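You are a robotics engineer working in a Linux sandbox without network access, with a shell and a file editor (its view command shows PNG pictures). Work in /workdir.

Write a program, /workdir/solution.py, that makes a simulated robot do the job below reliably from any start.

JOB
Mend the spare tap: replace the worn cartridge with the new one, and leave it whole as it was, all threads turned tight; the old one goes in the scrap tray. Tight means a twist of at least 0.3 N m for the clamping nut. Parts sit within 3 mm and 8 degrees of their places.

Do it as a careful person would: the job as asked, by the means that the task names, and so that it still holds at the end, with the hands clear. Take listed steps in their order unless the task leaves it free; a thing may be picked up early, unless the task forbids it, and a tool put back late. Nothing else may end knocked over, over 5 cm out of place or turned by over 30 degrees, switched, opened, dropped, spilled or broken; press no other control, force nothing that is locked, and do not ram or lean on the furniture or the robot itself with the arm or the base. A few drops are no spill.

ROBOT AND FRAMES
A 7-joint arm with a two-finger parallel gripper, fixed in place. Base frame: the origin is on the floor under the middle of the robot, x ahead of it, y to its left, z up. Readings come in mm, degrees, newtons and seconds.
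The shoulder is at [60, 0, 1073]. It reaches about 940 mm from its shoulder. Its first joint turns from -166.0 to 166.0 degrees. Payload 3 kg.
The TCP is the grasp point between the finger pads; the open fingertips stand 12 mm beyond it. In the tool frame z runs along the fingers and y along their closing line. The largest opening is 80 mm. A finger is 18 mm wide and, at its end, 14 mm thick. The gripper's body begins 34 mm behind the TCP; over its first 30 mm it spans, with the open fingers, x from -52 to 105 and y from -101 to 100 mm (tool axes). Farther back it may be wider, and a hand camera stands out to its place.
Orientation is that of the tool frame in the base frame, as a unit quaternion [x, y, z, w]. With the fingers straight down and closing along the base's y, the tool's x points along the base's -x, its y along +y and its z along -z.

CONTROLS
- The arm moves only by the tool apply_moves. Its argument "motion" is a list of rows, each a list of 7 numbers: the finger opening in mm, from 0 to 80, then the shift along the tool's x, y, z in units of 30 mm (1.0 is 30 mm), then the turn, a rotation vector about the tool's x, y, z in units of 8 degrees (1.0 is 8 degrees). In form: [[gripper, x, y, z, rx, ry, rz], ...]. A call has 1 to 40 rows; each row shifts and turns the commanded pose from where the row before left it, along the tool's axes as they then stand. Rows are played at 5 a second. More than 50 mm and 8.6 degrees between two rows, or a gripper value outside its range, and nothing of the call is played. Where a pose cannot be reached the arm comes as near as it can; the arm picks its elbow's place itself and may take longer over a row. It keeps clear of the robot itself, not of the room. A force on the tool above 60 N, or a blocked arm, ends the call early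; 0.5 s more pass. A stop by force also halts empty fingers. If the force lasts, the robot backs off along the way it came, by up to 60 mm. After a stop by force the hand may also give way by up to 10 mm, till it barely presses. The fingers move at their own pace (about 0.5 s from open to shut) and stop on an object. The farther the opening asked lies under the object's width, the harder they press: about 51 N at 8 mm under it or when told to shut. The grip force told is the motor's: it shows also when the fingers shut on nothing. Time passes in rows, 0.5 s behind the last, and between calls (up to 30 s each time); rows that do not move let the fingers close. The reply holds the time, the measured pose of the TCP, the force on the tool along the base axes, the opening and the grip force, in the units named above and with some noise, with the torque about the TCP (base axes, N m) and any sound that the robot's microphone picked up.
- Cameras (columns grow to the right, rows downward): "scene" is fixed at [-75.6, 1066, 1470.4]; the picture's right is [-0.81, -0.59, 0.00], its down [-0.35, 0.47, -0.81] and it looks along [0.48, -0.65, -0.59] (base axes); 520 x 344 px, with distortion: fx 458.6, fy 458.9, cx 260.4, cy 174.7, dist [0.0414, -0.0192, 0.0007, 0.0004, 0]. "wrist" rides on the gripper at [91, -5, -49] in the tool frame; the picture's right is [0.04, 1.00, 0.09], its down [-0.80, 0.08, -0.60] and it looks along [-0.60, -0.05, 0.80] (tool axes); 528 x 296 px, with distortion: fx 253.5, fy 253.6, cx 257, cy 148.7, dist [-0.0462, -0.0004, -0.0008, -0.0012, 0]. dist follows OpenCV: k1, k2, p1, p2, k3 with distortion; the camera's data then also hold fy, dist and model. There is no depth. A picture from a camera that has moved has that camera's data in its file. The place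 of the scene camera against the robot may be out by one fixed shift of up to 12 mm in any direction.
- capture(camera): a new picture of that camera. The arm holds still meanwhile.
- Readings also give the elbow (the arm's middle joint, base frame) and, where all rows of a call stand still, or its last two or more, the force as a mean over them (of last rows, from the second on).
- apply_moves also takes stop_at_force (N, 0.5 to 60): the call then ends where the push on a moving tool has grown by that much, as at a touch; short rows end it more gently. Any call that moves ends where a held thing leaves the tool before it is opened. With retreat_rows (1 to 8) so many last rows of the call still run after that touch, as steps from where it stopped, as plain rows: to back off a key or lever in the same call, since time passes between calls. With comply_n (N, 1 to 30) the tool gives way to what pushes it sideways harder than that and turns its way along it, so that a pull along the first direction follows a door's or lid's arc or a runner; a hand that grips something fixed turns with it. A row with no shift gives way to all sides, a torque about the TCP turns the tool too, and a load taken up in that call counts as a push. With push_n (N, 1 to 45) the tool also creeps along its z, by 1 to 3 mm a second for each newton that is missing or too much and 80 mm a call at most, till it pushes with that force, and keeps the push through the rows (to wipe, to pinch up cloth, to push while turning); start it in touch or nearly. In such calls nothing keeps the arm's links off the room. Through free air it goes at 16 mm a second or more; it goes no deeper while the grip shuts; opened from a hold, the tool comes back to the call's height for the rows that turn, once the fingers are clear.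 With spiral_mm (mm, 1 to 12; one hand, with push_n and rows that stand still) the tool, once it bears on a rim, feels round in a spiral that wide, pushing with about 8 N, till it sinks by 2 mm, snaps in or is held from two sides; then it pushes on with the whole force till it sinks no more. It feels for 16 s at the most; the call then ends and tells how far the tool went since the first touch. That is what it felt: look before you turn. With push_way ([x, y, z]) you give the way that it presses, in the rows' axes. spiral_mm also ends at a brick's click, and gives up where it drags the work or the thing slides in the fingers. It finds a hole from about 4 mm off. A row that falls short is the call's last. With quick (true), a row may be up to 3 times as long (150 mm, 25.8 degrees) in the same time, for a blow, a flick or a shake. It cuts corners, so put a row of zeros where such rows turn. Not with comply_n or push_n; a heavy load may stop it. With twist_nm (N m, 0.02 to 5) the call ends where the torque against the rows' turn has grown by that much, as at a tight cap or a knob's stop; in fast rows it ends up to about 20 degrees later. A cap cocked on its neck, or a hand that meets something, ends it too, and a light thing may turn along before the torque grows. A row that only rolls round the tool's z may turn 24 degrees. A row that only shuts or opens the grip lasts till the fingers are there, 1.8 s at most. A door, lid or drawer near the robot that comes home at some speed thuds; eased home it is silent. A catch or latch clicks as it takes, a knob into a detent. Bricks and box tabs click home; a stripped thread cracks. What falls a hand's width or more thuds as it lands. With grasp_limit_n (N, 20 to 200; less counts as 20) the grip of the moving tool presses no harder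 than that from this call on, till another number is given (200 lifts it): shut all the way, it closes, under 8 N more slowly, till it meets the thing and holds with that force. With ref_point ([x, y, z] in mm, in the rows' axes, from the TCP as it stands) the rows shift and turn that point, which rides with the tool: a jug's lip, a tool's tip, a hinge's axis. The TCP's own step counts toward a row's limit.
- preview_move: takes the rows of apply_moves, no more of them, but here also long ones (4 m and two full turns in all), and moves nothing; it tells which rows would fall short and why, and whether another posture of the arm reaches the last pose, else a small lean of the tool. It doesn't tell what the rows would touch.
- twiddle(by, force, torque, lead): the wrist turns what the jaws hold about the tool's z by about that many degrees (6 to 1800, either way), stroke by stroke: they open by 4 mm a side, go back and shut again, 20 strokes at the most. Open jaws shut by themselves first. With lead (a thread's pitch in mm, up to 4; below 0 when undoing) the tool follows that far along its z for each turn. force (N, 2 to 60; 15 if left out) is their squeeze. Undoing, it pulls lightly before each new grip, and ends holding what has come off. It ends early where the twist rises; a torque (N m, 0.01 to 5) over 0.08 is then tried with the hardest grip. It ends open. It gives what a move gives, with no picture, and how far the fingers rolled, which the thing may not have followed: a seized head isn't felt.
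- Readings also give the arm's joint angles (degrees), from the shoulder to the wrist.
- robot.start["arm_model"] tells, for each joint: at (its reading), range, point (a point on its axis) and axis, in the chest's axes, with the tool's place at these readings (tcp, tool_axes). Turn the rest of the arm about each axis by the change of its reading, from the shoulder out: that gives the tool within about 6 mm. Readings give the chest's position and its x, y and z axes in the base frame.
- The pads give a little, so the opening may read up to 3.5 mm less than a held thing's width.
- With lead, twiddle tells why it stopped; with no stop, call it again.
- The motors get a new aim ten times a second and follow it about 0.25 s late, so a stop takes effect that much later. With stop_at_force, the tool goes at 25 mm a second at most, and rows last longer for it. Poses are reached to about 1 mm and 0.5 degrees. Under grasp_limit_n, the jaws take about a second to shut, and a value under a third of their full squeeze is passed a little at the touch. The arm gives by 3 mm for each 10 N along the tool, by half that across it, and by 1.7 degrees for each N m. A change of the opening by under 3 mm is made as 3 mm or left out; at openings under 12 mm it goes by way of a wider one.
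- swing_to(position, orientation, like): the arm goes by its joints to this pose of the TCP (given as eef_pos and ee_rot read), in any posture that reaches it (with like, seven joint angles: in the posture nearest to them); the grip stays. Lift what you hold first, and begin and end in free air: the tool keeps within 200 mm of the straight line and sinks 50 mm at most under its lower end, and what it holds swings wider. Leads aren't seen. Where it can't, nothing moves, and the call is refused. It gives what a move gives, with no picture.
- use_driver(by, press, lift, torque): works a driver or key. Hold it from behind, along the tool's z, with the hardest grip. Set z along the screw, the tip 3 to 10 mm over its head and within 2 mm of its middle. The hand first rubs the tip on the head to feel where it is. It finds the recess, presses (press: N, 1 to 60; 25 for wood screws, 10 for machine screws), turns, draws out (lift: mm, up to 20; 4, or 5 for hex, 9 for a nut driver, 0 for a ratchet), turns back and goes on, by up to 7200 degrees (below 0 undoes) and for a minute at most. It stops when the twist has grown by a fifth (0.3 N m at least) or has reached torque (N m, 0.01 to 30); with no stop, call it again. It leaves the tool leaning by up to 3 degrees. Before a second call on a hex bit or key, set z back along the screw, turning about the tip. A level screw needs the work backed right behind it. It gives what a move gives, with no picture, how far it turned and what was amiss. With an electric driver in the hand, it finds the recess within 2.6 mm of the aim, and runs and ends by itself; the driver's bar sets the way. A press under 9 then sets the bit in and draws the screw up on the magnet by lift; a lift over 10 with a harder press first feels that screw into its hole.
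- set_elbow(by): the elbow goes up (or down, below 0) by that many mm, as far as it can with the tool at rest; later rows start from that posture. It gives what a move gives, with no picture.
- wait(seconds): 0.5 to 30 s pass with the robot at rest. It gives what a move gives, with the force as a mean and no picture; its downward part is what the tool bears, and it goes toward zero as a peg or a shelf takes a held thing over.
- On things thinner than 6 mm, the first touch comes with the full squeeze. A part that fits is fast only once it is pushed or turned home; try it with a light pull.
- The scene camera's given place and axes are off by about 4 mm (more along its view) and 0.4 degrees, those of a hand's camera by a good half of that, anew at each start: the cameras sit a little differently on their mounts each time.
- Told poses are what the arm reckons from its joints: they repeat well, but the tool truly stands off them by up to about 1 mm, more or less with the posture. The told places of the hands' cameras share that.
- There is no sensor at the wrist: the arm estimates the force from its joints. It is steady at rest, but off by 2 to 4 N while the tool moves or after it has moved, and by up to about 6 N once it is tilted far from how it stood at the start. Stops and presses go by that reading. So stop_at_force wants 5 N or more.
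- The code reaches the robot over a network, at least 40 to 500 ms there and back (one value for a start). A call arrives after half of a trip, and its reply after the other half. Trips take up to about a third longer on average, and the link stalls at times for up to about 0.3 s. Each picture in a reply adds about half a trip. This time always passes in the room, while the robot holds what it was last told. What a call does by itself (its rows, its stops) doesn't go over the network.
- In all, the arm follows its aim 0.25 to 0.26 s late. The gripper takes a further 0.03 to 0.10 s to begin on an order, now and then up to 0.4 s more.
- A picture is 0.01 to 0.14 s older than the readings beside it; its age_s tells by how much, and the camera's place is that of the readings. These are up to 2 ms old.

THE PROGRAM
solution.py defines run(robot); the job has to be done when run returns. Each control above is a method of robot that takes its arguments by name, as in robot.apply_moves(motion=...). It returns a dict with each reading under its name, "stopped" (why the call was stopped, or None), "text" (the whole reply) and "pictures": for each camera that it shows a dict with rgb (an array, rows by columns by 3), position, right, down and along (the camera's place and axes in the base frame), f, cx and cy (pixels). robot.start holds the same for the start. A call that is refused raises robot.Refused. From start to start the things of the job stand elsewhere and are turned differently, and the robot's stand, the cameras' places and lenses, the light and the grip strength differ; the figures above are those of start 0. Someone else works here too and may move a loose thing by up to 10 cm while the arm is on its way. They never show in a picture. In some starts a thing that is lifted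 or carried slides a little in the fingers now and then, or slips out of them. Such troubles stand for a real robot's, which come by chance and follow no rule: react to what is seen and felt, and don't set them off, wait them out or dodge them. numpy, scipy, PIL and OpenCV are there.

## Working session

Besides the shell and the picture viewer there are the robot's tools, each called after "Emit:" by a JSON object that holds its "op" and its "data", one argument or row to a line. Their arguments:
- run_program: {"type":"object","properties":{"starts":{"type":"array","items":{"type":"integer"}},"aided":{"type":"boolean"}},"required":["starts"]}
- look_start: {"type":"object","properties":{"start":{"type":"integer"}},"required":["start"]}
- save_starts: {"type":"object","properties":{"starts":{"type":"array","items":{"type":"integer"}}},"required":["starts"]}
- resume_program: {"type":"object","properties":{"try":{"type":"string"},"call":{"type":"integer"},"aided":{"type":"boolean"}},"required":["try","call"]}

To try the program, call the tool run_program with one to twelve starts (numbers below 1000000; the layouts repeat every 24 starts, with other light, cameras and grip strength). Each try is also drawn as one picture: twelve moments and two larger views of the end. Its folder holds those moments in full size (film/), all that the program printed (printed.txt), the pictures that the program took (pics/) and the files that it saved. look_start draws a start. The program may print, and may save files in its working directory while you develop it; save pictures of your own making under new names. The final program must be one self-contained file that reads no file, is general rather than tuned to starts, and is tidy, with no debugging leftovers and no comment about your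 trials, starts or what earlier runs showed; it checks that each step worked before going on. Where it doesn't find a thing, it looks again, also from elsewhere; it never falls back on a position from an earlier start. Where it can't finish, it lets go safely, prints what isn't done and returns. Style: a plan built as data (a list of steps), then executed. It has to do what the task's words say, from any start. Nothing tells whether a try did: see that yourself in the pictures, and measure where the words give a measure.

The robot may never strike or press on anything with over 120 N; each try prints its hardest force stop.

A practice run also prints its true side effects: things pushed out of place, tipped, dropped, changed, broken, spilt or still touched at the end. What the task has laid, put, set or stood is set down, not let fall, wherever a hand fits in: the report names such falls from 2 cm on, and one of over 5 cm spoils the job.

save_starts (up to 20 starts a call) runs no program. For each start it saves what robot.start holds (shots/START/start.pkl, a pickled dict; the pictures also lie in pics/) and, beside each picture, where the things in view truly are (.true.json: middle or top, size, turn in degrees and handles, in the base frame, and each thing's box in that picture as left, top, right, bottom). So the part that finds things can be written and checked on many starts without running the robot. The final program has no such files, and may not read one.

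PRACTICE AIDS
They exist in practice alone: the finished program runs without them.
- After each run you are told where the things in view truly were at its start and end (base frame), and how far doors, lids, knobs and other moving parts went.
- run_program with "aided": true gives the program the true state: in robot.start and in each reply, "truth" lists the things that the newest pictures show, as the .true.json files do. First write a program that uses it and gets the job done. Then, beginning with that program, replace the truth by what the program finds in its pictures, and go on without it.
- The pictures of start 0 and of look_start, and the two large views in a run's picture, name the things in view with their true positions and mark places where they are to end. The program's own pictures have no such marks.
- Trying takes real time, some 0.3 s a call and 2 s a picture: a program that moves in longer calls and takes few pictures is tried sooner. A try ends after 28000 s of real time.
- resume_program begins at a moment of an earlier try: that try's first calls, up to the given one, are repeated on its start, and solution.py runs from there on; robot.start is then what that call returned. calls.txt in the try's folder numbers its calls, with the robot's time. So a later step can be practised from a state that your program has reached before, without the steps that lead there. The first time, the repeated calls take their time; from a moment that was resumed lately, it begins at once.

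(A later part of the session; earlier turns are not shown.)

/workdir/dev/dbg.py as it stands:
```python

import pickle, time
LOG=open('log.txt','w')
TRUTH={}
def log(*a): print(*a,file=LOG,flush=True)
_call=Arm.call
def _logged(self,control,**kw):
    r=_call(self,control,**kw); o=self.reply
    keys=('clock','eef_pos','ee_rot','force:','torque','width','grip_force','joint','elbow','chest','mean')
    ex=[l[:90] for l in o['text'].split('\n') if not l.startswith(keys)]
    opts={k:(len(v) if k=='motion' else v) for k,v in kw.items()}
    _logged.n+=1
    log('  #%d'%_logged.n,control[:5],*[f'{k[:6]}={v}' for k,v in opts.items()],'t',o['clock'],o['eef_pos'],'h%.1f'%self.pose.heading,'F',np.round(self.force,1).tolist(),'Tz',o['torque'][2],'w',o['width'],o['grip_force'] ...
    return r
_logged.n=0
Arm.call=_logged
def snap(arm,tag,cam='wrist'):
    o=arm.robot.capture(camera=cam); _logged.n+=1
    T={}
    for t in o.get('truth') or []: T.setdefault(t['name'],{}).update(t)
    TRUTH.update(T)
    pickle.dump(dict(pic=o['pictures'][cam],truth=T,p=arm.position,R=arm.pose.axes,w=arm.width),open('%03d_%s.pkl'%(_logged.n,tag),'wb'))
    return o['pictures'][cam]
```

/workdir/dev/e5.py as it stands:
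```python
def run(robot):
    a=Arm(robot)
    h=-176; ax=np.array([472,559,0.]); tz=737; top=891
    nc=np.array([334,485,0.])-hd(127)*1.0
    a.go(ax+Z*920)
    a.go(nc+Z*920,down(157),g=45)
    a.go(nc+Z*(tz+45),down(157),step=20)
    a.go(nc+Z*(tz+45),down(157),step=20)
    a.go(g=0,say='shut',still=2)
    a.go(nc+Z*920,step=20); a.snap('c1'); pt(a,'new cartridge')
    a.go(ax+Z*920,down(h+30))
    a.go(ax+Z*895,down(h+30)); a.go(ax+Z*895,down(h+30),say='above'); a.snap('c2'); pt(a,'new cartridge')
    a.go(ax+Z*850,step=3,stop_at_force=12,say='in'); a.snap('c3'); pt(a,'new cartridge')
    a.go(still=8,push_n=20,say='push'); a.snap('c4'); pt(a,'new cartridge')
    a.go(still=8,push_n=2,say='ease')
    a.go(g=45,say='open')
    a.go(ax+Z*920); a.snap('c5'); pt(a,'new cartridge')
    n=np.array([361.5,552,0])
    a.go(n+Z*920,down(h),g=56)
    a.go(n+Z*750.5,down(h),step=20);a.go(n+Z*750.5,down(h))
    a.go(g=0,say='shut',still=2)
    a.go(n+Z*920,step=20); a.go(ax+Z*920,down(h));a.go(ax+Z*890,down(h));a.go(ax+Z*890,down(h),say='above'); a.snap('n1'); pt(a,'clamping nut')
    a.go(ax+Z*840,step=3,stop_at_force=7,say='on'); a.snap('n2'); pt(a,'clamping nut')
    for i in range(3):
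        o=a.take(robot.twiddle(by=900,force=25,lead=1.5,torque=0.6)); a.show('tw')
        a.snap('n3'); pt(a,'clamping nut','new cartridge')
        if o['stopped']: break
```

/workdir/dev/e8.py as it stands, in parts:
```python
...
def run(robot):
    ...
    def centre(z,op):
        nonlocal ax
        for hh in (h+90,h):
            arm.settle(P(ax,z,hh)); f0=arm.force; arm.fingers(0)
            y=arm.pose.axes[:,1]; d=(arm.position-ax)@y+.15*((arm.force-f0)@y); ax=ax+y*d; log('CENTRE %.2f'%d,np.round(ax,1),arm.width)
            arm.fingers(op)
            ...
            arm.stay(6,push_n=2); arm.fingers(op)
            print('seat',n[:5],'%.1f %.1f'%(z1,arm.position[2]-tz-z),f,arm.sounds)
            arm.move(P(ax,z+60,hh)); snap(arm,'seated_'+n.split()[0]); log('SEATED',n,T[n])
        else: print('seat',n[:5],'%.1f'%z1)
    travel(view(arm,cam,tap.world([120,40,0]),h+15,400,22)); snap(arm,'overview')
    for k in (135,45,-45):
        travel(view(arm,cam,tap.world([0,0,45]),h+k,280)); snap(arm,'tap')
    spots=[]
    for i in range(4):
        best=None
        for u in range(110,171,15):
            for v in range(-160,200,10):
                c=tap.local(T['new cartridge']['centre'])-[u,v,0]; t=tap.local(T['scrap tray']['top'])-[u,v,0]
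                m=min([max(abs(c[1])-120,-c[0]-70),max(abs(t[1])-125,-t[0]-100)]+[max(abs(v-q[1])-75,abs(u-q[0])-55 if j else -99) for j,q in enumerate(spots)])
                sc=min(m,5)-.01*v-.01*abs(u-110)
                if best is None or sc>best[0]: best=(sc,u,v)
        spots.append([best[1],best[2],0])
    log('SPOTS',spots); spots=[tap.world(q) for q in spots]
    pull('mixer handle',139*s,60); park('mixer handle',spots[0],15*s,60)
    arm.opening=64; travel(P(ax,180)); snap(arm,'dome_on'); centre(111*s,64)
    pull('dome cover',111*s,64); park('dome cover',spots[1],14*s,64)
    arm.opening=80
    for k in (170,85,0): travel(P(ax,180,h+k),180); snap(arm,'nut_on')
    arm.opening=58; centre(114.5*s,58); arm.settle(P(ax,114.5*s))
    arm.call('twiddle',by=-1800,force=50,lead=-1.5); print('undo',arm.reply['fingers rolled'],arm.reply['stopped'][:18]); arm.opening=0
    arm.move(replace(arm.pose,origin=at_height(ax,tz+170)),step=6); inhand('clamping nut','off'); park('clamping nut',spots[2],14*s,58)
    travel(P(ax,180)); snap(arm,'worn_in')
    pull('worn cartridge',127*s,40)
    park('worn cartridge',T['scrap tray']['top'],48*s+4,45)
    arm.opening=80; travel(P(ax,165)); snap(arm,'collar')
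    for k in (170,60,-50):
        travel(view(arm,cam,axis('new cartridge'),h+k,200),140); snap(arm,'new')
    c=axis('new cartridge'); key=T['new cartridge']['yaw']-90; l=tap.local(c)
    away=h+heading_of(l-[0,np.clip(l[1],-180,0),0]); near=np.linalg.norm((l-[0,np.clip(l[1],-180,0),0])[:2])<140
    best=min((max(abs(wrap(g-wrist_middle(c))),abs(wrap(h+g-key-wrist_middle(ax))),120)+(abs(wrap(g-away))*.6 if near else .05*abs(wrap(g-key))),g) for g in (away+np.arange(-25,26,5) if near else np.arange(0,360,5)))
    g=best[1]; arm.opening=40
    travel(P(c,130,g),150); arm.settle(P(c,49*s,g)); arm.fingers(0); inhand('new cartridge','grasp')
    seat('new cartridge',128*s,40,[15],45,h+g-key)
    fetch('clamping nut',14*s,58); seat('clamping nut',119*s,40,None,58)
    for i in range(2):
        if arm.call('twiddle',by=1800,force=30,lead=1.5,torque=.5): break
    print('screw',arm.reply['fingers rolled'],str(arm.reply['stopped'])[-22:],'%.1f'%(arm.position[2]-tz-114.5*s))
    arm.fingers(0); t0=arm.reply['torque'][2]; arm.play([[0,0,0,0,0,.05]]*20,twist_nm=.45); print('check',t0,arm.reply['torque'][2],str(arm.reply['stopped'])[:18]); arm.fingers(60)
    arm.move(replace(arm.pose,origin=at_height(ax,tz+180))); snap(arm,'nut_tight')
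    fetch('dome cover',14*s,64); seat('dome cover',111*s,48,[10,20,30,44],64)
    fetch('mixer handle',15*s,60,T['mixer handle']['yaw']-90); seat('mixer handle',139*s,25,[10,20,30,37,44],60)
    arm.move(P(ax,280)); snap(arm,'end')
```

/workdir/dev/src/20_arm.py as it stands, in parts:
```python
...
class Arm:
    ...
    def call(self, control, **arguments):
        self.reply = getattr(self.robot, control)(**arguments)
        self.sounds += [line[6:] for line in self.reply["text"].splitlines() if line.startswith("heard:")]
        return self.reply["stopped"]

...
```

Emit:
{"op": "run_program", "data": {
  "starts": [1,2,3,4],
  "aided": true
}}

```text
start 1: the program crashed; ended at 203 s after 81 calls; force stops 0; side effects: the hand isn't clear of tp old; tp nut was turned back after it was tightened; picture: runs/011_start1/film.png
truly, at the start (base frame, mm): new cartridge middle [277.0, 573.0, 763.0], turned -103.0 degrees; dome cover middle [433.0, 630.0, 843.0], turned -77.0 degrees; mixer handle middle [398.0, 623.0, 876.0], turned -77.0 degrees; scrap tray top [446.0, 450.0, 737.0], turned -23.0 degrees; scrap tray middle [446.0, 450.0, 744.0], turned -23.0 degrees; green mailer left inner wall middle [380.0, 291.0, 735.0], turned to 0.0 degrees (shut 90.0, open 0.0)
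truly, at the end (base frame, mm): new cartridge middle [277.0, 573.0, 763.0], turned -103.0 degrees; clamping nut middle [433.0, 630.0, 845.0], turned -176.0 degrees; dome cover middle [330.0, 452.0, 746.0], turned -77.0 degrees; mixer handle middle [254.0, 753.0, 751.0], turned -77.0 degrees; worn cartridge middle [432.0, 630.0, 843.0], turned -77.0 degrees; scrap tray top [446.0, 450.0, 737.0], turned -23.0 degrees; spare tap leaflet middle [643.0, 637.0, 866.0], turned -66.0 degrees; scrap tray middle [446.0, 450.0, 744.0], turned -23.0 degrees; dish soap bar middle [588.0, 364.0, 769.0], turned -64.0 degrees; green mailer left inner wall middle [380.0, 291.0, 735.0], turned to 0.0 degrees (shut 90.0, open 0.0); green mailer left wall top middle [389.0, 258.0, 735.0], turned to 0.0 degrees (shut 90.0, open 0.0); green mailer left back ear middle [489.0, 242.0, 735.0], turned to 0.0 degrees (shut 90.0, open 0.0); green mailer left lid wing middle [582.0, 256.0, 735.0], turned to 0.0 degrees (shut 90.0, open 0.0); green mailer left outer wall middle [399.0, 225.0, 735.0], turned to 0.0 degrees (shut 90.0, open 0.0)
truly, parts that move: green mailer left inner wall turns from 90 (shut) to 0 (open) degrees: 0 at the start, 0 to 0 on the way, 0 at the end; green mailer left wall top turns from 90 (shut) to 0 (open) degrees: 0 at the start, 0 to 0 on the way, 0 at the end; green mailer left lid wing turns from 90 (shut) to 0 (open) degrees: 0 at the start, 0 to 0 on the way, 0 at the end; green mailer left back ear turns from 90 (shut) to 0 (open) degrees: 0 at the start, 0 to 0 on the way, 0 at the end; green mailer left outer wall turns from 90 (shut) to 0 (open) degrees: 0 at the start, 0 to 0 on the way, 0 at the end; green mailer left front ear turns from 90 (shut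) to 0 (open) degrees: -0 at the start, -0 to -0 on the way, -0 at the end; green mailer front wall turns from 90 (shut) to 0 (open) degrees: 0 at the start, 0 to 0 on the way, 0 at the end; green mailer back wall turns from 90 (shut) to 0 (open) degrees: -0 at the start, -0 to -0 on the way, -0 at the end
pull mixer -15 N 0.0 mm [' pop'] 42.0 53.3
pull dome  -19 N 0.1 mm [' pop'] 48.1 53.4
Traceback (most recent call last):
  File "solution.py", line 279, in run
    arm.call('twiddle',by=-1800,force=50,lead=-1.5); print('undo',arm.reply['fingers rolled'],arm.reply['stopped'][:18]); arm.opening=0
                                                                                              ~~~~~~~~~~~~~~~~~~~~^^^^^
TypeError: 'NoneType' object is not subscriptable

start 2: the program crashed; ended at 191 s after 82 calls; force stops 0; side effects: the hand isn't clear of tp nut; tp nut was turned back after it was tightened; picture: runs/011_start2/film.png
truly, at the start (base frame, mm): new cartridge middle [453.0, 511.0, 780.0], turned -139.0 degrees; dome cover middle [411.0, 647.0, 861.0], turned -60.0 degrees; mixer handle middle [380.0, 629.0, 894.0], turned -60.0 degrees; scrap tray top [291.0, 571.0, 753.0], turned -133.0 degrees
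truly, at the end (base frame, mm): new cartridge middle [453.0, 511.0, 780.0], turned -139.0 degrees; clamping nut middle [411.0, 647.0, 864.0], turned 109.0 degrees; dome cover middle [386.0, 471.0, 762.0], turned -60.0 degrees; mixer handle middle [206.0, 713.0, 768.0], turned -60.0 degrees; worn cartridge middle [410.0, 646.0, 860.0], turned -60.0 degrees; scrap tray top [291.0, 571.0, 753.0], turned -133.0 degrees; spare tap leaflet middle [582.0, 724.0, 882.0], turned -65.0 degrees; scrap tray middle [291.0, 571.0, 760.0], turned -133.0 degrees; dish soap bar middle [608.0, 439.0, 760.0], turned 4.0 degrees; green mailer left inner wall middle [609.0, 369.0, 751.0], turned to 0.0 degrees (shut 90.0, open 0.0); green mailer left wall top middle [612.0, 335.0, 751.0], turned to 0.0 degrees (shut 90.0, open 0.0); green mailer left front ear middle [525.0, 284.0, 751.0], turned to -0.0 degrees (shut 90.0, open 0.0); green mailer left outer wall middle [615.0, 300.0, 751.0], turned to 0.0 degrees (shut 90.0, open 0.0)
truly, parts that move: green mailer left inner wall turns from 90 (shut) to 0 (open) degrees: 0 at the start, 0 to 0 on the way, 0 at the end; green mailer left wall top turns from 90 (shut) to 0 (open) degrees: 0 at the start, 0 to 0 on the way, 0 at the end; green mailer left front ear turns from 90 (shut) to 0 (open) degrees: -0 at the start, -0 to -0 on the way, -0 at the end; green mailer left outer wall turns from 90 (shut) to 0 (open) degrees: 0 at the start, 0 to 0 on the way, 0 at the end; green mailer left back ear turns from 90 (shut) to 0 (open) degrees: 0 at the start, 0 to 0 on the way, 0 at the end
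pull mixer -7 N 0.0 mm [' pop'] 43.3 31.4
pull dome  -3 N 9.3 mm [] 48.8 31.8
Traceback (most recent call last):
  File "solution.py", line 279, in run
    arm.call('twiddle',by=-1800,force=50,lead=-1.5); print('undo',arm.reply['fingers rolled'],arm.reply['stopped'][:18]); arm.opening=0
                                                                                              ~~~~~~~~~~~~~~~~~~~~^^^^^
TypeError: 'NoneType' object is not subscriptable

start 3: the program crashed; ended at 211 s after 80 calls; force stops 0; side effects: the hand isn't clear of tp old; tp nut was turned back after it was tightened; picture: runs/011_start3/film.png
truly, at the start (base frame, mm): new cartridge middle [116.0, 499.0, 770.0], turned 103.0 degrees; dome cover middle [216.0, 667.0, 850.0], turned -60.0 degrees; mixer handle middle [186.0, 649.0, 883.0], turned -60.0 degrees; scrap tray top [207.0, 420.0, 744.0], turned 100.0 degrees
truly, at the end (base frame, mm): new cartridge middle [116.0, 499.0, 770.0], turned 103.0 degrees; clamping nut middle [216.0, 667.0, 852.0], turned -20.0 degrees; dome cover middle [81.0, 680.0, 753.0], turned -60.0 degrees; mixer handle middle [10.0, 734.0, 758.0], turned -60.0 degrees; worn cartridge middle [215.0, 666.0, 850.0], turned -60.0 degrees; scrap tray top [207.0, 420.0, 744.0], turned 100.0 degrees; spare tap leaflet middle [378.0, 722.0, 873.0], turned -61.0 degrees; scrap tray middle [207.0, 420.0, 750.0], turned 100.0 degrees; dish soap bar middle [439.0, 454.0, 751.0], turned 35.0 degrees; green mailer left inner wall middle [409.0, 341.0, 741.0], turned to 0.0 degrees (shut 90.0, open 0.0); green mailer left wall top middle [409.0, 307.0, 741.0], turned to 0.0 degrees (shut 90.0, open 0.0); green mailer left front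 ear middle [318.0, 263.0, 741.0], turned to -0.0 degrees (shut 90.0, open 0.0)
truly, parts that move: green mailer left inner wall turns from 90 (shut) to 0 (open) degrees: 0 at the start, 0 to 0 on the way, 0 at the end; green mailer left wall top turns from 90 (shut) to 0 (open) degrees: 0 at the start, 0 to 0 on the way, 0 at the end; green mailer left front ear turns from 90 (shut) to 0 (open) degrees: -0 at the start, -0 to -0 on the way, -0 at the end
pull mixer -12 N 0.0 mm [' pop'] 42.0 51.9
pull dome  -24 N 0.0 mm [' pop'] 48.0 52.1
Traceback (most recent call last):
  File "solution.py", line 279, in run
    arm.call('twiddle',by=-1800,force=50,lead=-1.5); print('undo',arm.reply['fingers rolled'],arm.reply['stopped'][:18]); arm.opening=0
                                                                                              ~~~~~~~~~~~~~~~~~~~~^^^^^
TypeError: 'NoneType' object is not subscriptable

start 4: the program crashed; ended at 178 s after 75 calls; force stops 0; side effects: the hand isn't clear of tp nut; tp nut was turned back after it was tightened; picture: runs/011_start4/film.png
truly, at the start (base frame, mm): new cartridge middle [339.0, 416.0, 764.0], turned -33.0 degrees; dome cover middle [498.0, 493.0, 843.0], turned -91.0 degrees; mixer handle middle [464.0, 494.0, 875.0], turned -91.0 degrees; scrap tray top [416.0, 296.0, 738.0], turned -34.0 degrees; green mailer left front ear middle [330.0, 80.0, 736.0], turned to -0.0 degrees (shut 90.0, open 0.0); green mailer left inner wall middle [439.0, 129.0, 736.0], turned to 0.0 degrees (shut 90.0, open 0.0); green mailer left wall top middle [429.0, 96.0, 736.0], turned to 0.0 degrees (shut 90.0, open 0.0); green mailer left outer wall middle [420.0, 63.0, 736.0], turned to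 0.0 degrees (shut 90.0, open 0.0); scrap tray middle [416.0, 296.0, 745.0], turned -34.0 degrees; green mailer left back ear middle [506.0, 30.0, 736.0], turned to 0.0 degrees (shut 90.0, open 0.0); green mailer front wall middle [294.0, -42.0, 736.0], turned to 0.0 degrees (shut 90.0, open 0.0); green mailer middle [383.0, -67.0, 736.0], turned -106.0 degrees
truly, at the end (base frame, mm): new cartridge middle [339.0, 416.0, 764.0], turned -33.0 degrees; clamping nut middle [498.0, 493.0, 845.0], turned 180.0 degrees; dome cover middle [390.0, 575.0, 747.0], turned -92.0 degrees; mixer handle middle [356.0, 655.0, 753.0], turned -91.0 degrees; worn cartridge middle [497.0, 493.0, 843.0], turned -91.0 degrees; scrap tray top [416.0, 296.0, 738.0], turned -34.0 degrees; scrap tray middle [416.0, 296.0, 745.0], turned -34.0 degrees; spare tap leaflet middle [749.0, 474.0, 867.0], turned -81.0 degrees; green mailer left inner wall middle [439.0, 129.0, 736.0], turned to 0.0 degrees (shut 90.0, open 0.0); dish soap bar middle [635.0, 142.0, 746.0], turned -34.0 degrees; green mailer left wall top middle [429.0, 96.0, 736.0], turned to 0.0 degrees (shut 90.0, open 0.0)
truly, parts that move: green mailer left front ear turns from 90 (shut) to 0 (open) degrees: -0 at the start, -0 to -0 on the way, -0 at the end; green mailer left inner wall turns from 90 (shut) to 0 (open) degrees: 0 at the start, 0 to 0 on the way, 0 at the end; green mailer left wall top turns from 90 (shut) to 0 (open) degrees: 0 at the start, 0 to 0 on the way, 0 at the end; green mailer left outer wall turns from 90 (shut) to 0 (open) degrees: 0 at the start, 0 to 0 on the way, 0 at the end; green mailer left back ear turns from 90 (shut) to 0 (open) degrees: 0 at the start, 0 to 0 on the way, 0 at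 the end; green mailer front wall turns from 90 (shut) to 0 (open) degrees: 0 at the start, 0 to 0 on the way, 0 at the end
pull mixer -23 N 0.1 mm [' pop'] 42.1 38.3
pull dome  0 N 0.0 mm [' pop'] 47.5 38.1
Traceback (most recent call last):
  File "solution.py", line 279, in run
    arm.call('twiddle',by=-1800,force=50,lead=-1.5); print('undo',arm.reply['fingers rolled'],arm.reply['stopped'][:18]); arm.opening=0
                                                                                              ~~~~~~~~~~~~~~~~~~~~^^^^^
TypeError: 'NoneType' object is not subscriptable
```

```bash
cd /workdir; for s in 1 2 3 4; do echo == $s; grep -E "HELD|CENTRE|PARK" runs/011_start$s/log.txt | tr '\n' ';' | cut -c1-700; echo; tail -1 runs/011_start$s/log.txt; done
```

```text
== 1
HELD mixer handle seat [ 0.3  0.8 -1.2] yaw 0 tilt 0;HELD mixer handle off [-0.2 -0.1 -1.3] yaw 0 tilt 1;HELD mixer handle park [-0.  -0.2 -0.3] yaw -0 tilt 0;PARK mixer handle [-0.9 -0.1  1.6];CENTRE 0.03 [433.  630.  733.2] 48.1;CENTRE 0.66 [432.8 630.6 733.2] 48.1;HELD dome cover seat [-0.9 -0.3  2.2] yaw -0 tilt 0;HELD dome cover off [-0.9  0.4  6.6] yaw -0 tilt 0;HELD dome cover park [-0.6 -0.5  6.4] yaw 0 tilt 0;PARK dome cover [-1.  -0.1  4.8];CENTRE -0.31 [433.1 630.7 733.2] 43.1;CENTRE -0.90 [433.3 629.8 733.2] 43.1;

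  #81 twidd by=-1800 force=50 lead=-1.5 t 203.1 [433.0, 631.2, 852.8] h93.6 F [0.9, -1.5, -1.4] Tz 0.1 w 65.0 0.1 fingers rolled: -980.0 strokes: 6
== 2
HELD mixer handle seat [-0.1  0.2 -3. ] yaw -0 tilt 0;HELD mixer handle off [-0.5  0.2 -3. ] yaw 0 tilt 0;HELD mixer handle park [-0.1  0.1 -2.1] yaw -0 tilt 0;PARK mixer handle [ 0.5  0.3 -0. ];CENTRE -0.03 [411.  647.  749.2] 48.8;CENTRE 0.28 [410.9 647.3 749.2] 48.8;HELD dome cover seat [-0.3  0.1  1.5] yaw 0 tilt 0;HELD dome cover off [0.  0.5 2.4] yaw 1 tilt 0;HELD dome cover park [0.8 0.1 3. ] yaw 0 tilt 0;PARK dome cover [-0.1  0.8  0.6];CENTRE -1.16 [411.9 647.8 749.2] 44.8;CENTRE -1.43 [412.6 646.6 749.2] 44.8;

  #82 twidd by=-1800 force=50 lead=-1.5 t 190.4 [411.3, 647.0, 871.1] h90.6 F [-1.5, 0.8, -1.2] Tz -0.13 w 67.3 0.0 fingers rolled: -960.0 strokes: 6
== 3
HELD mixer handle seat [ 0.1 -0.6 -1.4] yaw -0 tilt 0;HELD mixer handle off [-0.2 -0.3 -1.5] yaw -0 tilt 1;HELD mixer handle park [ 0.7 -0.9 -1.2] yaw 0 tilt 1;PARK mixer handle [-0.2  1.7  1.4];CENTRE -0.33 [216.3 667.2 740.2] 48.0;CENTRE 0.27 [216.1 667.4 740.2] 48.0;HELD dome cover seat [ 0.  -0.1  2.3] yaw -0 tilt 0;HELD dome cover off [-0.1 -0.6  2.9] yaw -0 tilt 0;HELD dome cover park [ 0.  -0.7  2.5] yaw -0 tilt 0;PARK dome cover [ 0.2 -0.9  0.7];CENTRE 0.77 [215.5 667.  740.2] 43.7;CENTRE -0.95 [215.9 666.2 740.2] 43.7;

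  #80 twidd by=-1800 force=50 lead=-1.5 t 210.7 [216.2, 667.6, 860.4] h110.4 F [-0.1, 0.7, 1.8] Tz -0.02 w 66.7 0.1 fingers rolled: -980.0 strokes: 6
== 4
HELD mixer handle seat [-0.1  0.6 -3.3] yaw 0 tilt 0;HELD mixer handle off [-0.   0.4 -3.1] yaw 0 tilt 1;HELD mixer handle park [ 0.5 -0.7 -2.9] yaw -0 tilt 0;PARK mixer handle [-0.3  0.1 -0.1];CENTRE 0.29 [497.7 493.  734.2] 47.5;CENTRE -0.08 [497.7 492.9 734.2] 47.5;HELD dome cover seat [-0.9  0.2  2.1] yaw 0 tilt 0;HELD dome cover off [-0.7  0.2  2.1] yaw 0 tilt 1;HELD dome cover park [-1.2 -0.6  2. ] yaw -1 tilt 1;PARK dome cover [-0.7 -0.   1.7];CENTRE -0.39 [498.1 492.9 734.2] 42.6;CENTRE 0.61 [498.1 493.5 734.2] 42.6;

  #75 twidd by=-1800 force=50 lead=-1.5 t 177.7 [497.5, 493.0, 852.7] h90.8 F [-0.3, -0.6, 0.0] Tz -0.02 w 64.6 0.0 fingers rolled: -990.0 strokes: 6
```

```bash
cd /workdir/dev; python3 - <<'EOF'
s=open('e8.py').read()
s=s.replace("""    arm.call('twiddle',by=-1800,force=50,lead=-1.5); print('undo',arm.reply['fingers rolled'],arm.reply['stopped'][:18]); arm.opening=0
""","""    tot=0
    for i in range(4):
        st=arm.call('twiddle',by=-1800,force=50,lead=-1.5); tot+=arm.reply['fingers rolled']
        if st: break
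    print('undo',tot,str(st)[:18]); arm.opening=0
""").replace("""    for i in range(2):
        if arm.call('twiddle',by=1800,force=30,lead=1.5,torque=.5): break
    print('screw',arm.reply['fingers rolled'],""","""    tot=0
    for i in range(3):
        st=arm.call('twiddle',by=1800,force=30,lead=1.5,torque=.45); tot+=arm.reply['fingers rolled']
        if st: break
    print('screw',tot,""").replace("arm.opening=58; centre(114.5*s,58); ","arm.opening=58; ")
open('e8.py','w').write(s)
EOF
cat src/10_head.py src/20_arm.py dbg.py e8.py > ../solution.py
```

```text
(no output)
```

Emit:
{"op": "run_program", "data": {
  "starts": [1,2,4,5,7,8],
  "aided": true
}}

```text
start 1: the program crashed; ended at 41 s after 23 calls; force stops 0; side effects: the hand isn't clear of tp handle; picture: runs/012_start1/film.png
truly, at the start (base frame, mm): new cartridge middle [277.0, 573.0, 763.0], turned -103.0 degrees; dome cover middle [433.0, 630.0, 843.0], turned -77.0 degrees; mixer handle middle [398.0, 623.0, 876.0], turned -77.0 degrees; scrap tray top [446.0, 450.0, 737.0], turned -23.0 degrees; scrap tray middle [446.0, 450.0, 744.0], turned -23.0 degrees; green mailer left inner wall middle [380.0, 291.0, 735.0], turned to 0.0 degrees (shut 90.0, open 0.0)
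truly, at the end (base frame, mm): new cartridge middle [277.0, 573.0, 763.0], turned -103.0 degrees; mixer handle middle [258.0, 761.0, 751.0], turned -107.0 degrees; spare tap leaflet middle [643.0, 637.0, 866.0], turned -66.0 degrees
truly, parts that move: green mailer left inner wall turns from 90 (shut) to 0 (open) degrees: 0 at the start, 0 to 0 on the way, 0 at the end; green mailer left wall top turns from 90 (shut) to 0 (open) degrees: 0 at the start, 0 to 0 on the way, 0 at the end; green mailer left lid wing turns from 90 (shut) to 0 (open) degrees: 0 at the start, 0 to 0 on the way, 0 at the end; green mailer left back ear turns from 90 (shut) to 0 (open) degrees: 0 at the start, 0 to 0 on the way, 0 at the end; green mailer left outer wall turns from 90 (shut) to 0 (open) degrees: 0 at the start, 0 to 0 on the way, 0 at the end
pull mixer -15 N 0.0 mm [' pop'] 41.9 53.3
Traceback (most recent call last):
  File "solution.py", line 273, in run
    pull('mixer handle',139*s,60); park('mixer handle',spots[0],15*s,60)
                                   ~~~~^^^^^^^^^^^^^^^^^^^^^^^^^^^^^^^^^
  File "solution.py", line 241, in park
    travel(P(spot,z+12)); inhand(n,'park'); arm.shift(-UP*20,step=2,stop_at_force=6); log('PARK',n,np.round(arm.position-at_height(spot,tz+z),1)); arm.fingers(op)
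    ~~~~~~^^^^^^^^^^^^^^
  File "solution.py", line 219, in travel
    arm.move(replace(arm.pose,origin=at_height(arm.position,max(z,arm.position[2]))),replace(p,origin=at_height(p.origin,z)),p)
    ~~~~~~~~^^^^^^^^^^^^^^^^^^^^^^^^^^^^^^^^^^^^^^^^^^^^^^^^^^^^^^^^^^^^^^^^^^^^^^^^^^^^^^^^^^^^^^^^^^^^^^^^^^^^^^^^^^^^^^^^^^^
  File "solution.py", line 161, in move
    raise Trouble(f"the arm did not get where it was sent ({self.reply['stopped'] or 'out of reach'})")
<run_path>.Trouble: the arm did not get where it was sent (stopped in row 15: the held thing left the tool; the commanded pose is now the measured one)

start 2: the program ran to its end; ended at 570 s after 207 calls; force stops 0; side effects: none; picture: runs/012_start2/film.png
truly, at the start (base frame, mm): new cartridge middle [453.0, 511.0, 780.0], turned -139.0 degrees; dome cover middle [411.0, 647.0, 861.0], turned -60.0 degrees; mixer handle middle [380.0, 629.0, 894.0], turned -60.0 degrees; scrap tray top [291.0, 571.0, 753.0], turned -133.0 degrees
truly, at the end (base frame, mm): new cartridge middle [410.0, 646.0, 866.0], turned -62.0 degrees; clamping nut middle [411.0, 647.0, 865.0], turned 139.0 degrees; dome cover middle [414.0, 648.0, 876.0], turned -62.0 degrees; mixer handle middle [294.0, 687.0, 766.0], turned 83.0 degrees; worn cartridge middle [290.0, 570.0, 784.0], turned -59.0 degrees; scrap tray top [290.0, 571.0, 753.0], turned -133.0 degrees; spare tap leaflet middle [582.0, 724.0, 882.0], turned -65.0 degrees; scrap tray middle [290.0, 571.0, 760.0], turned -133.0 degrees; dish soap bar middle [608.0, 439.0, 760.0], turned 4.0 degrees; green mailer left inner wall middle [609.0, 369.0, 751.0], turned to 0.0 degrees (shut 90.0, open 0.0)
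truly, parts that move: green mailer left inner wall turns from 90 (shut) to 0 (open) degrees: 0 at the start, 0 to 0 on the way, 0 at the end; green mailer left wall top turns from 90 (shut) to 0 (open) degrees: 0 at the start, 0 to 0 on the way, 0 at the end; green mailer left front ear turns from 90 (shut) to 0 (open) degrees: -0 at the start, -0 to -0 on the way, -0 at the end; green mailer left outer wall turns from 90 (shut) to 0 (open) degrees: 0 at the start, 0 to 0 on the way, 0 at the end; green mailer left back ear turns from 90 (shut) to 0 (open) degrees: 0 at the start, 0 to 0 on the way, 0 at the end; green mailer front wall turns from 90 (shut) to 0 (open) degrees: 0 at the start, 0 to 0 on the way, 0 at the end; green mailer left lid wing turns from 90 (shut) to 0 (open) degrees: 0 at the start, 0 to 0 on the way, 0 at the end; green mailer back wall turns from 90 (shut) to 0 (open) degrees: -0 at the start, -0 to -0 on the way, -0 at the end
pull mixer -7 N 0.0 mm [' pop'] 43.3 31.8
pull dome  -4 N 0.0 mm [' pop'] 48.8 31.9
undo -1140.0 it has come off it
pull worn  -22 N 24.5 mm [] 21.8 32.1
seat new c 15.2 14.0 15 []
seat clamp 9.5
screw 2780.0 None 16.5
check -0.13 0.02 None
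seat dome  29.8 -0.5 44 []
seat mixer 15.8 6.1 44 []

start 4: the program crashed; ended at 532 s after 154 calls; force stops 0; side effects: none; picture: runs/012_start4/film.png
truly, at the start (base frame, mm): new cartridge middle [339.0, 416.0, 764.0], turned -33.0 degrees; dome cover middle [498.0, 493.0, 843.0], turned -91.0 degrees; mixer handle middle [464.0, 494.0, 875.0], turned -91.0 degrees; scrap tray top [416.0, 296.0, 738.0], turned -34.0 degrees; green mailer left front ear middle [330.0, 80.0, 736.0], turned to -0.0 degrees (shut 90.0, open 0.0); green mailer left inner wall middle [439.0, 129.0, 736.0], turned to 0.0 degrees (shut 90.0, open 0.0); green mailer left wall top middle [429.0, 96.0, 736.0], turned to 0.0 degrees (shut 90.0, open 0.0); green mailer left outer wall middle [420.0, 63.0, 736.0], turned to 0.0 degrees (shut 90.0, open 0.0); scrap tray middle [416.0, 296.0, 745.0], turned -34.0 degrees; green mailer left back ear middle [506.0, 30.0, 736.0], turned to 0.0 degrees (shut 90.0, open 0.0); green mailer front wall middle [294.0, -42.0, 736.0], turned to 0.0 degrees (shut 90.0, open 0.0); green mailer middle [383.0, -67.0, 736.0], turned -106.0 degrees
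truly, at the end (base frame, mm): new cartridge middle [497.0, 493.0, 853.0], turned -92.0 degrees; clamping nut middle [498.0, 494.0, 851.0], turned -180.0 degrees; dome cover middle [391.0, 576.0, 747.0], turned -92.0 degrees; mixer handle middle [355.0, 655.0, 753.0], turned -91.0 degrees; worn cartridge middle [416.0, 298.0, 768.0], turned -92.0 degrees; scrap tray top [416.0, 296.0, 738.0], turned -34.0 degrees; spare tap leaflet middle [749.0, 474.0, 867.0], turned -81.0 degrees; scrap tray middle [416.0, 296.0, 745.0], turned -34.0 degrees; green mailer left inner wall middle [439.0, 129.0, 736.0], turned to 0.0 degrees (shut 90.0, open 0.0); dish soap bar middle [635.0, 142.0, 746.0], turned -34.0 degrees
truly, parts that move: green mailer left front ear turns from 90 (shut) to 0 (open) degrees: -0 at the start, -0 to -0 on the way, -0 at the end; green mailer left inner wall turns from 90 (shut) to 0 (open) degrees: 0 at the start, 0 to 0 on the way, 0 at the end; green mailer left wall top turns from 90 (shut) to 0 (open) degrees: 0 at the start, 0 to 0 on the way, 0 at the end; green mailer left outer wall turns from 90 (shut) to 0 (open) degrees: 0 at the start, 0 to 0 on the way, 0 at the end; green mailer left back ear turns from 90 (shut) to 0 (open) degrees: 0 at the start, 0 to 0 on the way, 0 at the end; green mailer front wall turns from 90 (shut) to 0 (open) degrees: 0 at the start, 0 to 0 on the way, 0 at the end; green mailer left lid wing turns from 90 (shut) to 0 (open) degrees: 0 at the start, 0 to 0 on the way, 0 at the end
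pull mixer -23 N 0.1 mm [' pop'] 42.1 38.3
pull dome  0 N 0.0 mm [' pop'] 47.5 38.4
undo -1531.0 it has come off it
pull worn  -17 N 9.1 mm [] 21.1 37.6
seat new c 14.6 9.1 15 []
seat clamp 5.9
screw 2780.0 None 19.0
check 0.05 0.08 None
Traceback (most recent call last):
  File "solution.py", line 305, in run
    fetch('dome cover',14*s,64); seat('dome cover',111*s,48,[10,20,30,44],64)
    ~~~~~^^^^^^^^^^^^^^^^^^^^^^
  File "solution.py", line 245, in fetch
    arm.opening=80; travel(view(arm,cam,axis(n),h+k,190),215 if k else 100); snap(arm,'lying_'+n.split()[0])
                    ~~~~~~^^^^^^^^^^^^^^^^^^^^^^^^^^^^^^^^^^^^^^^^^^^^^^^^^
  File "solution.py", line 219, in travel
    arm.move(replace(arm.pose,origin=at_height(arm.position,max(z,arm.position[2]))),replace(p,origin=at_height(p.origin,z)),p)
    ~~~~~~~~^^^^^^^^^^^^^^^^^^^^^^^^^^^^^^^^^^^^^^^^^^^^^^^^^^^^^^^^^^^^^^^^^^^^^^^^^^^^^^^^^^^^^^^^^^^^^^^^^^^^^^^^^^^^^^^^^^^
  File "solution.py", line 161, in move
    raise Trouble(f"the arm did not get where it was sent ({self.reply['stopped'] or 'out of reach'})")
<run_path>.Trouble: the arm did not get where it was sent (out of reach)

start 5: the program ran to its end; ended at 502 s after 201 calls; force stops 0; side effects: tp handle on the floor; picture: runs/012_start5/film.png
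truly, at the start (base frame, mm): new cartridge middle [323.0, 229.0, 774.0], turned -102.0 degrees; dome cover middle [499.0, 374.0, 853.0], turned -88.0 degrees; mixer handle middle [464.0, 373.0, 886.0], turned -88.0 degrees; scrap tray top [506.0, 174.0, 748.0], turned -66.0 degrees; scrap tray middle [506.0, 174.0, 754.0], turned -66.0 degrees; dish soap bar middle [601.0, 110.0, 755.0], turned 50.0 degrees; green mailer left inner wall middle [484.0, 5.0, 746.0], turned to 0.0 degrees (shut 90.0, open 0.0); green mailer left front ear middle [370.0, -31.0, 746.0], turned to -0.0 degrees (shut 90.0, open 0.0); green mailer left wall top middle [471.0, -27.0, 746.0], turned to 0.0 degrees (shut 90.0, open 0.0); green mailer left outer wall middle [457.0, -59.0, 746.0], turned to 0.0 degrees (shut 90.0, open 0.0)
truly, at the end (base frame, mm): new cartridge middle [500.0, 374.0, 862.0], turned -104.0 degrees; dome cover middle [501.0, 374.0, 860.0], turned -85.0 degrees; worn cartridge middle [502.0, 172.0, 778.0], turned -87.0 degrees; scrap tray top [506.0, 174.0, 748.0], turned -66.0 degrees; spare tap leaflet middle [740.0, 365.0, 877.0], turned -85.0 degrees; scrap tray middle [506.0, 174.0, 754.0], turned -66.0 degrees; dish soap bar middle [601.0, 110.0, 755.0], turned 50.0 degrees
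truly, parts that move: green mailer left inner wall turns from 90 (shut) to 0 (open) degrees: 0 at the start, 0 to 0 on the way, 0 at the end; green mailer left front ear turns from 90 (shut) to 0 (open) degrees: -0 at the start, -0 to -0 on the way, -0 at the end; green mailer left wall top turns from 90 (shut) to 0 (open) degrees: 0 at the start, 0 to 0 on the way, 0 at the end; green mailer left outer wall turns from 90 (shut) to 0 (open) degrees: 0 at the start, 0 to 0 on the way, 0 at the end; green mailer left back ear turns from 90 (shut) to 0 (open) degrees: 0 at the start, 0 to 0 on the way, 0 at the end; green mailer left lid wing turns from 90 (shut) to 0 (open) degrees: 0 at the start, 0 to 0 on the way, 0 at the end; green mailer front wall turns from 90 (shut) to 0 (open) degrees: 0 at the start, 0 to 0 on the way, 0 at the end
pull mixer -11 N 0.0 mm [' pop'] 41.7 51.5
pull dome  -12 N 0.0 mm [' pop'] 47.7 50.8
undo -1535.0 it turns too hard,
pull worn  -26 N 8.6 mm [] 21.1 51.0
seat new c 27.5 27.1 15 []
seat clamp 38.6
screw 50.0 e grip shut on nothing 39.3
check -0.07 0.15 None
seat dome  24.3 22.6 44 []
seat mixer 22.7 21.6 44 [' thud']

start 7: the program crashed; ended at 562 s after 171 calls; force stops 0; side effects: none; picture: runs/012_start7/film.png
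truly, at the start (base frame, mm): new cartridge middle [347.0, 599.0, 774.0], turned 51.0 degrees; dome cover middle [474.0, 571.0, 856.0], turned -82.0 degrees; mixer handle middle [438.0, 565.0, 890.0], turned -82.0 degrees; scrap tray top [418.0, 338.0, 747.0], turned -42.0 degrees; green mailer front wall middle [378.0, 38.0, 745.0], turned to 0.0 degrees (shut 90.0, open 0.0); green mailer middle [471.0, 31.0, 745.0], turned -94.0 degrees; green mailer left front ear middle [389.0, 165.0, 745.0], turned to -0.0 degrees (shut 90.0, open 0.0); green mailer left outer wall middle [481.0, 166.0, 745.0], turned to 0.0 degrees (shut 90.0, open 0.0); green mailer left wall top middle [484.0, 200.0, 745.0], turned to 0.0 degrees (shut 90.0, open 0.0); green mailer right front ear middle [369.0, -89.0, 745.0], turned to -0.0 degrees (shut 90.0, open 0.0); green mailer back wall middle [564.0, 24.0, 745.0], turned to -0.0 degrees (shut 90.0, open 0.0); green mailer left inner wall middle [487.0, 235.0, 745.0], turned to 0.0 degrees (shut 90.0, open 0.0); green mailer left back ear middle [572.0, 151.0, 745.0], turned to 0.0 degrees (shut 90.0, open 0.0); green mailer right outer wall middle [460.0, -104.0, 745.0], turned to 0.0 degrees (shut 90.0, open 0.0); green mailer right wall top middle [458.0, -138.0, 745.0], turned to 0.0 degrees (shut 90.0, open 0.0); green mailer right back ear middle [552.0, -103.0, 745.0], turned to 0.0 degrees (shut 90.0, open 0.0)
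truly, at the end (base frame, mm): new cartridge middle [473.0, 570.0, 864.0], turned -83.0 degrees; clamping nut middle [473.0, 570.0, 862.0], turned 51.0 degrees; dome cover middle [296.0, 630.0, 762.0], turned 24.0 degrees; mixer handle middle [340.0, 472.0, 762.0], turned -82.0 degrees; worn cartridge middle [417.0, 339.0, 778.0], turned -82.0 degrees; scrap tray top [418.0, 338.0, 747.0], turned -42.0 degrees; spare tap leaflet middle [709.0, 590.0, 876.0], turned -81.0 degrees; scrap tray middle [418.0, 338.0, 754.0], turned -42.0 degrees
truly, parts that move: green mailer front wall turns from 90 (shut) to 0 (open) degrees: 0 at the start, 0 to 0 on the way, 0 at the end; green mailer left front ear turns from 90 (shut) to 0 (open) degrees: -0 at the start, -0 to -0 on the way, -0 at the end; green mailer left outer wall turns from 90 (shut) to 0 (open) degrees: 0 at the start, 0 to 0 on the way, 0 at the end; green mailer left wall top turns from 90 (shut) to 0 (open) degrees: 0 at the start, 0 to 0 on the way, 0 at the end; green mailer right front ear turns from 90 (shut) to 0 (open) degrees: -0 at the start, -0 to -0 on the way, -0 at the end; green mailer back wall turns from 90 (shut) to 0 (open) degrees: -0 at the start, -0 to -0 on the way, -0 at the end; green mailer left inner wall turns from 90 (shut) to 0 (open) degrees: 0 at the start, 0 to 0 on the way, 0 at the end; green mailer left back ear turns from 90 (shut) to 0 (open) degrees: 0 at the start, 0 to 0 on the way, 0 at the end
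pull mixer -34 N 0.0 mm [' pop'] 43.2 53.5
pull dome  0 N 0.0 mm [' pop'] 49.3 54.0
undo -1520.0 it has come off it
pull worn  -21 N 28.4 mm [] 21.4 53.8
seat new c 13.2 8.5 15 []
seat clamp 4.3
screw 2770.0 None 15.9
check -0.15 -0.09 None
Traceback (most recent call last):
  File "solution.py", line 305, in run
    fetch('dome cover',14*s,64); seat('dome cover',111*s,48,[10,20,30,44],64)
                                 ~~~~^^^^^^^^^^^^^^^^^^^^^^^^^^^^^^^^^^^^^^^^
  File "solution.py", line 249, in seat
    travel(P(ax,z+up,hh)); arm.settle(P(ax,z+up,hh)); inhand(n,'over'); arm.sounds=[]
    ~~~~~~^^^^^^^^^^^^^^^
  File "solution.py", line 219, in travel
    arm.move(replace(arm.pose,origin=at_height(arm.position,max(z,arm.position[2]))),replace(p,origin=at_height(p.origin,z)),p)
    ~~~~~~~~^^^^^^^^^^^^^^^^^^^^^^^^^^^^^^^^^^^^^^^^^^^^^^^^^^^^^^^^^^^^^^^^^^^^^^^^^^^^^^^^^^^^^^^^^^^^^^^^^^^^^^^^^^^^^^^^^^^
  File "solution.py", line 161, in move
    raise Trouble(f"the arm did not get where it was sent ({self.reply['stopped'] or 'out of reach'})")
<run_path>.Trouble: the arm did not get where it was sent (stopped in row 7: the held thing left the tool; the commanded pose is now the measured one)

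start 8: the program crashed; ended at 226 s after 69 calls; force stops 0; side effects: tp nut is still touched; picture: runs/012_start8/film.png
truly, at the start (base frame, mm): new cartridge middle [188.0, 468.0, 768.0], turned 100.0 degrees; dome cover middle [232.0, 651.0, 848.0], turned -55.0 degrees; mixer handle middle [203.0, 631.0, 881.0], turned -55.0 degrees; scrap tray top [282.0, 393.0, 742.0], turned 77.0 degrees; scrap tray middle [282.0, 393.0, 749.0], turned 77.0 degrees; green mailer left inner wall middle [347.0, 314.0, 740.0], turned to 0.0 degrees (shut 90.0, open 0.0)
truly, at the end (base frame, mm): 
truly, parts that move: green mailer left inner wall turns from 90 (shut) to 0 (open) degrees: 0 at the start, 0 to 0 on the way, 0 at the end
pull mixer -19 N 0.1 mm [' pop'] 41.8 47.9
pull dome  -14 N 0.0 mm [' pop'] 47.9 47.3
undo -1700.0 it has come off it
Traceback (most recent call last):
  File "solution.py", line 284, in run
    arm.move(replace(arm.pose,origin=at_height(ax,tz+170)),step=6); inhand('clamping nut','off'); park('clamping nut',spots[2],14*s,58)
                                                                    ~~~~~~^^^^^^^^^^^^^^^^^^^^^^
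  File "solution.py", line 224, in inhand
    snap(arm,'held_'+n.split()[0]+'_'+tag); t=T[n]
                                              ~^^^
KeyError: 'clamping nut'
```

```bash
cd /workdir
for s in 2 4 5 7; do echo == $s; grep -E "HELD|PARK" runs/012_start$s/log.txt | sed 's/HELD //;s/cartridge //;s/clamping //;s/mixer //;s/cover //;s/  */ /g' | tr '\n' ';' | cut -c330-1300; echo; done; grep -A16 "HELD worn cartridge seat" runs/012_start2/log.txt | cut -c1-120 | awk 'NR%2==0'; grep -A4 "HELD new cartridge over" runs/012_start{2,5}/log.txt -h | cut -c1-140;  grep -h -A2 twidd runs/012_start5/log.txt | head -4 | cut -c1-250; grep -h -A2 twidd runs/012_start8/log.txt | head -4 | cut -c1-250
```

```text
== 2
park [0.4 0.5 5.8] yaw 105 tilt 1;PARK nut [ 1.6 0.5 -1.5];worn seat [ 0.7 -0.2 20.1] yaw 0 tilt 0;worn off [-0.3 0.1 19.5] yaw 1 tilt 1;worn park [ 0.4 -0.3 20.7] yaw 1 tilt 1;PARK worn [0.4 0. 1.2];new grasp [ 0.3 -0.3 19.1] yaw -29 tilt 0;new over [ 0.1 0.4 19.7] yaw -29 tilt 0;nut grasp [-0.2 0.2 7.5] yaw 106 tilt 0;nut over [ 0.4 -0.1 7. ] yaw 106 tilt 0;dome grasp [-0.7 -0.2 1.1] yaw 0 tilt 0;dome over [-0.4 -0.1 0.9] yaw 0 tilt 0;handle grasp [-0.2 -0. -4. ] yaw 0 tilt 0;handle over [-0.3 0.3 -4. ] yaw -0 tilt 0;

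== 4
ark [ 0. -0.6 14.9] yaw -180 tilt 0;PARK nut [0.8 0.1 7.6];worn seat [-0.2 -0.1 18.1] yaw -0 tilt 0;worn off [-0.9 -0.4 18.2] yaw -0 tilt 0;worn park [-0.4 -0. 18.4] yaw -1 tilt 0;PARK worn [1. 1.2 1. ];new grasp [ 0.1 -0.7 19.3] yaw 2 tilt 0;new over [ 0.3 -0.5 17.5] yaw 2 tilt 0;nut grasp [-0.2 0.2 7.8] yaw 180 tilt 0;nut over [-0.4 -0.1 7.5] yaw 180 tilt 0;

== 5
ark [-0.2 -0. 8. ] yaw -17 tilt 0;PARK nut [0.3 1.5 1.1];worn seat [ 0.2 -0.1 18.3] yaw -0 tilt 0;worn off [ 0. -0.9 18.1] yaw -0 tilt 2;worn park [ 0.5 -0.1 18.1] yaw 0 tilt 2;PARK worn [-1.1 -1.1 0.4];new grasp [-0.3 0.3 19.3] yaw -2 tilt 0;new over [-0.2 0.1 19.3] yaw -2 tilt 1;nut grasp [ 0.8 -0.1 7.6] yaw -17 tilt 0;nut over [ 1.6 -0.5 5.3] yaw -16 tilt 16;dome grasp [0.2 0.3 0.8] yaw 0 tilt 0;dome over [ 0.8 -0.7 1. ] yaw 0 tilt 0;handle grasp [ 0.8 -0.3 -2.4] yaw 0 tilt 1;handle over [ 0.2 0.6 -2.9] yaw -0 tilt 1;

== 7
ut park [-0.6 0. 6.6] yaw 22 tilt 1;PARK nut [ 0.1 -0.3 -0.5];worn seat [-1.4 -0.5 19.1] yaw -0 tilt 0;worn off [-0.8 -0.1 20. ] yaw -0 tilt 1;worn park [-1.1 0.2 19.4] yaw 0 tilt 1;PARK worn [0.1 0.1 0.7];new grasp [ 0.9 0.2 19.7] yaw 148 tilt 0;new over [ 2. 0. 19.2] yaw 148 tilt 0;nut grasp [-0.3 1. 8.1] yaw 22 tilt 0;nut over [-0.2 0.6 8.1] yaw 22 tilt 0;dome grasp [0.1 0.5 1.4] yaw 1 tilt 0;

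  #83 apply motion=4 t 212.3 [411.4, 647.0, 880.1] h-150.2 F [-0.7, 2.7, -7.7] Tz -0.14 w 21.8 31.7
  #85 apply motion=4 t 215.2 [411.4, 647.0, 880.2] h-150.2 F [-1.4, 2.4, -19.7] Tz -0.16 w 21.8 32.0
  #87 apply motion=4 t 218.1 [411.3, 647.0, 884.4] h-150.2 F [-2.6, 0.8, -21.3] Tz -0.15 w 21.8 32.1
  #89 apply motion=4 t 221.0 [411.3, 647.2, 889.1] h-150.2 F [-2.1, 1.5, -21.1] Tz -0.14 w 21.8 31.9
  #91 apply motion=4 t 224.0 [411.4, 646.9, 901.0] h-150.2 F [-2.1, 1.2, -2.6] Tz -0.02 w 21.8 32.1
HELD worn cartridge off [-0.3  0.1 19.5] yaw 1 tilt 1
HELD worn cartridge park [ 0.4 -0.3 20.7] yaw 1 tilt 1
PARK worn cartridge [0.4 0.  1.2]
HELD new cartridge over [ 0.1  0.4 19.7] yaw -29 tilt 0
  #121 apply motion=16 stop_a=7 t 269.6 [410.8, 646.8, 895.2] h-121.2 F [-2.9, 1.1, -0.8] Tz -0.03 w 22.2 32.1 stopped in row 10: the force 
  #122 apply motion=6 push_n=15 t 271.5 [411.9, 648.4, 893.9] h-121.1 F [-2.0, 0.7, 12.0] Tz 0.04 w 22.2 32.4
  #123 apply motion=6 push_n=2 t 273.3 [411.7, 648.1, 893.9] h-121.1 F [1.6, 6.8, 3.5] Tz 0.04 w 22.2 32.1
  #124 apply motion=3 t 275.2 [411.7, 648.1, 894.0] h-121.1 F [-2.0, 2.3, -1.2] Tz 0.02 w 45.1 0.1
--
HELD new cartridge over [-0.2  0.1 19.3] yaw -2 tilt 1
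  #120 apply motion=16 stop_a=7 t 352.4 [500.0, 374.0, 900.3] h-176.3 F [-1.5, -0.9, 1.4] Tz -0.16 w 21.1 51.1 stopped in row 6: the force o
  #121 apply motion=6 push_n=15 t 354.5 [499.7, 373.9, 900.1] h-176.3 F [-5.0, -4.2, 13.4] Tz -0.15 w 21.1 51.2
  #122 apply motion=6 push_n=2 t 356.6 [499.6, 373.8, 899.9] h-176.3 F [-2.2, -1.5, 3.1] Tz -0.07 w 21.1 51.2
  #123 apply motion=3 t 358.3 [499.6, 373.8, 899.9] h-176.3 F [-1.0, -0.7, 1.4] Tz -0.06 w 45.1 0.0
  #63 twidd by=-1800 force=50 lead=-1.5 t 171.9 [499.4, 373.8, 862.1] h82.5 F [-0.8, -0.7, 1.1] Tz 0.01 w 65.0 0.1 fingers rolled: -801.0 strokes: 6
  #64 twidd by=-1800 force=50 lead=-1.5 t 234.6 [499.6, 374.2, 865.4] h83.4 F [0.8, 1.2, 2.3] Tz -0.04 w 65.0 0.0 fingers rolled: -720.0 strokes: 5
  #65 twidd by=-1800 force=50 lead=-1.5 t 256.5 [499.3, 373.8, 865.6] h-81.8 F [-1.6, 0.5, 1.3] Tz -0.06 w 65.4 0.1 fingers rolled: -14.0 strokes: 2 stopped: it turns too hard, or the strokes slip, at about 1.34 N m
  #66 apply motion=9 t 259.2 [499.2, 373.6, 914.2] h-81.8 F [-1.8, -0.7, -2.5] Tz -0.11 w 43.4 50.7
  #66 twidd by=-1800 force=50 lead=-1.5 t 162.5 [231.9, 651.5, 856.3] h115.5 F [1.1, 0.9, -0.6] Tz -0.11 w 65.0 0.1 fingers rolled: -980.0 strokes: 6
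  #67 twidd by=-1800 force=50 lead=-1.5 t 223.2 [232.4, 651.2, 865.5] h115.4 F [0.4, 0.0, -1.9] Tz -0.02 w 43.0 48.5 fingers rolled: -720.0 strokes: 5 stopped: it has come off its thread and is still held
  #68 apply motion=8 t 225.5 [232.6, 650.5, 907.7] h115.4 F [0.2, 0.4, -1.6] Tz -0.13 w 43.0 47.6
```

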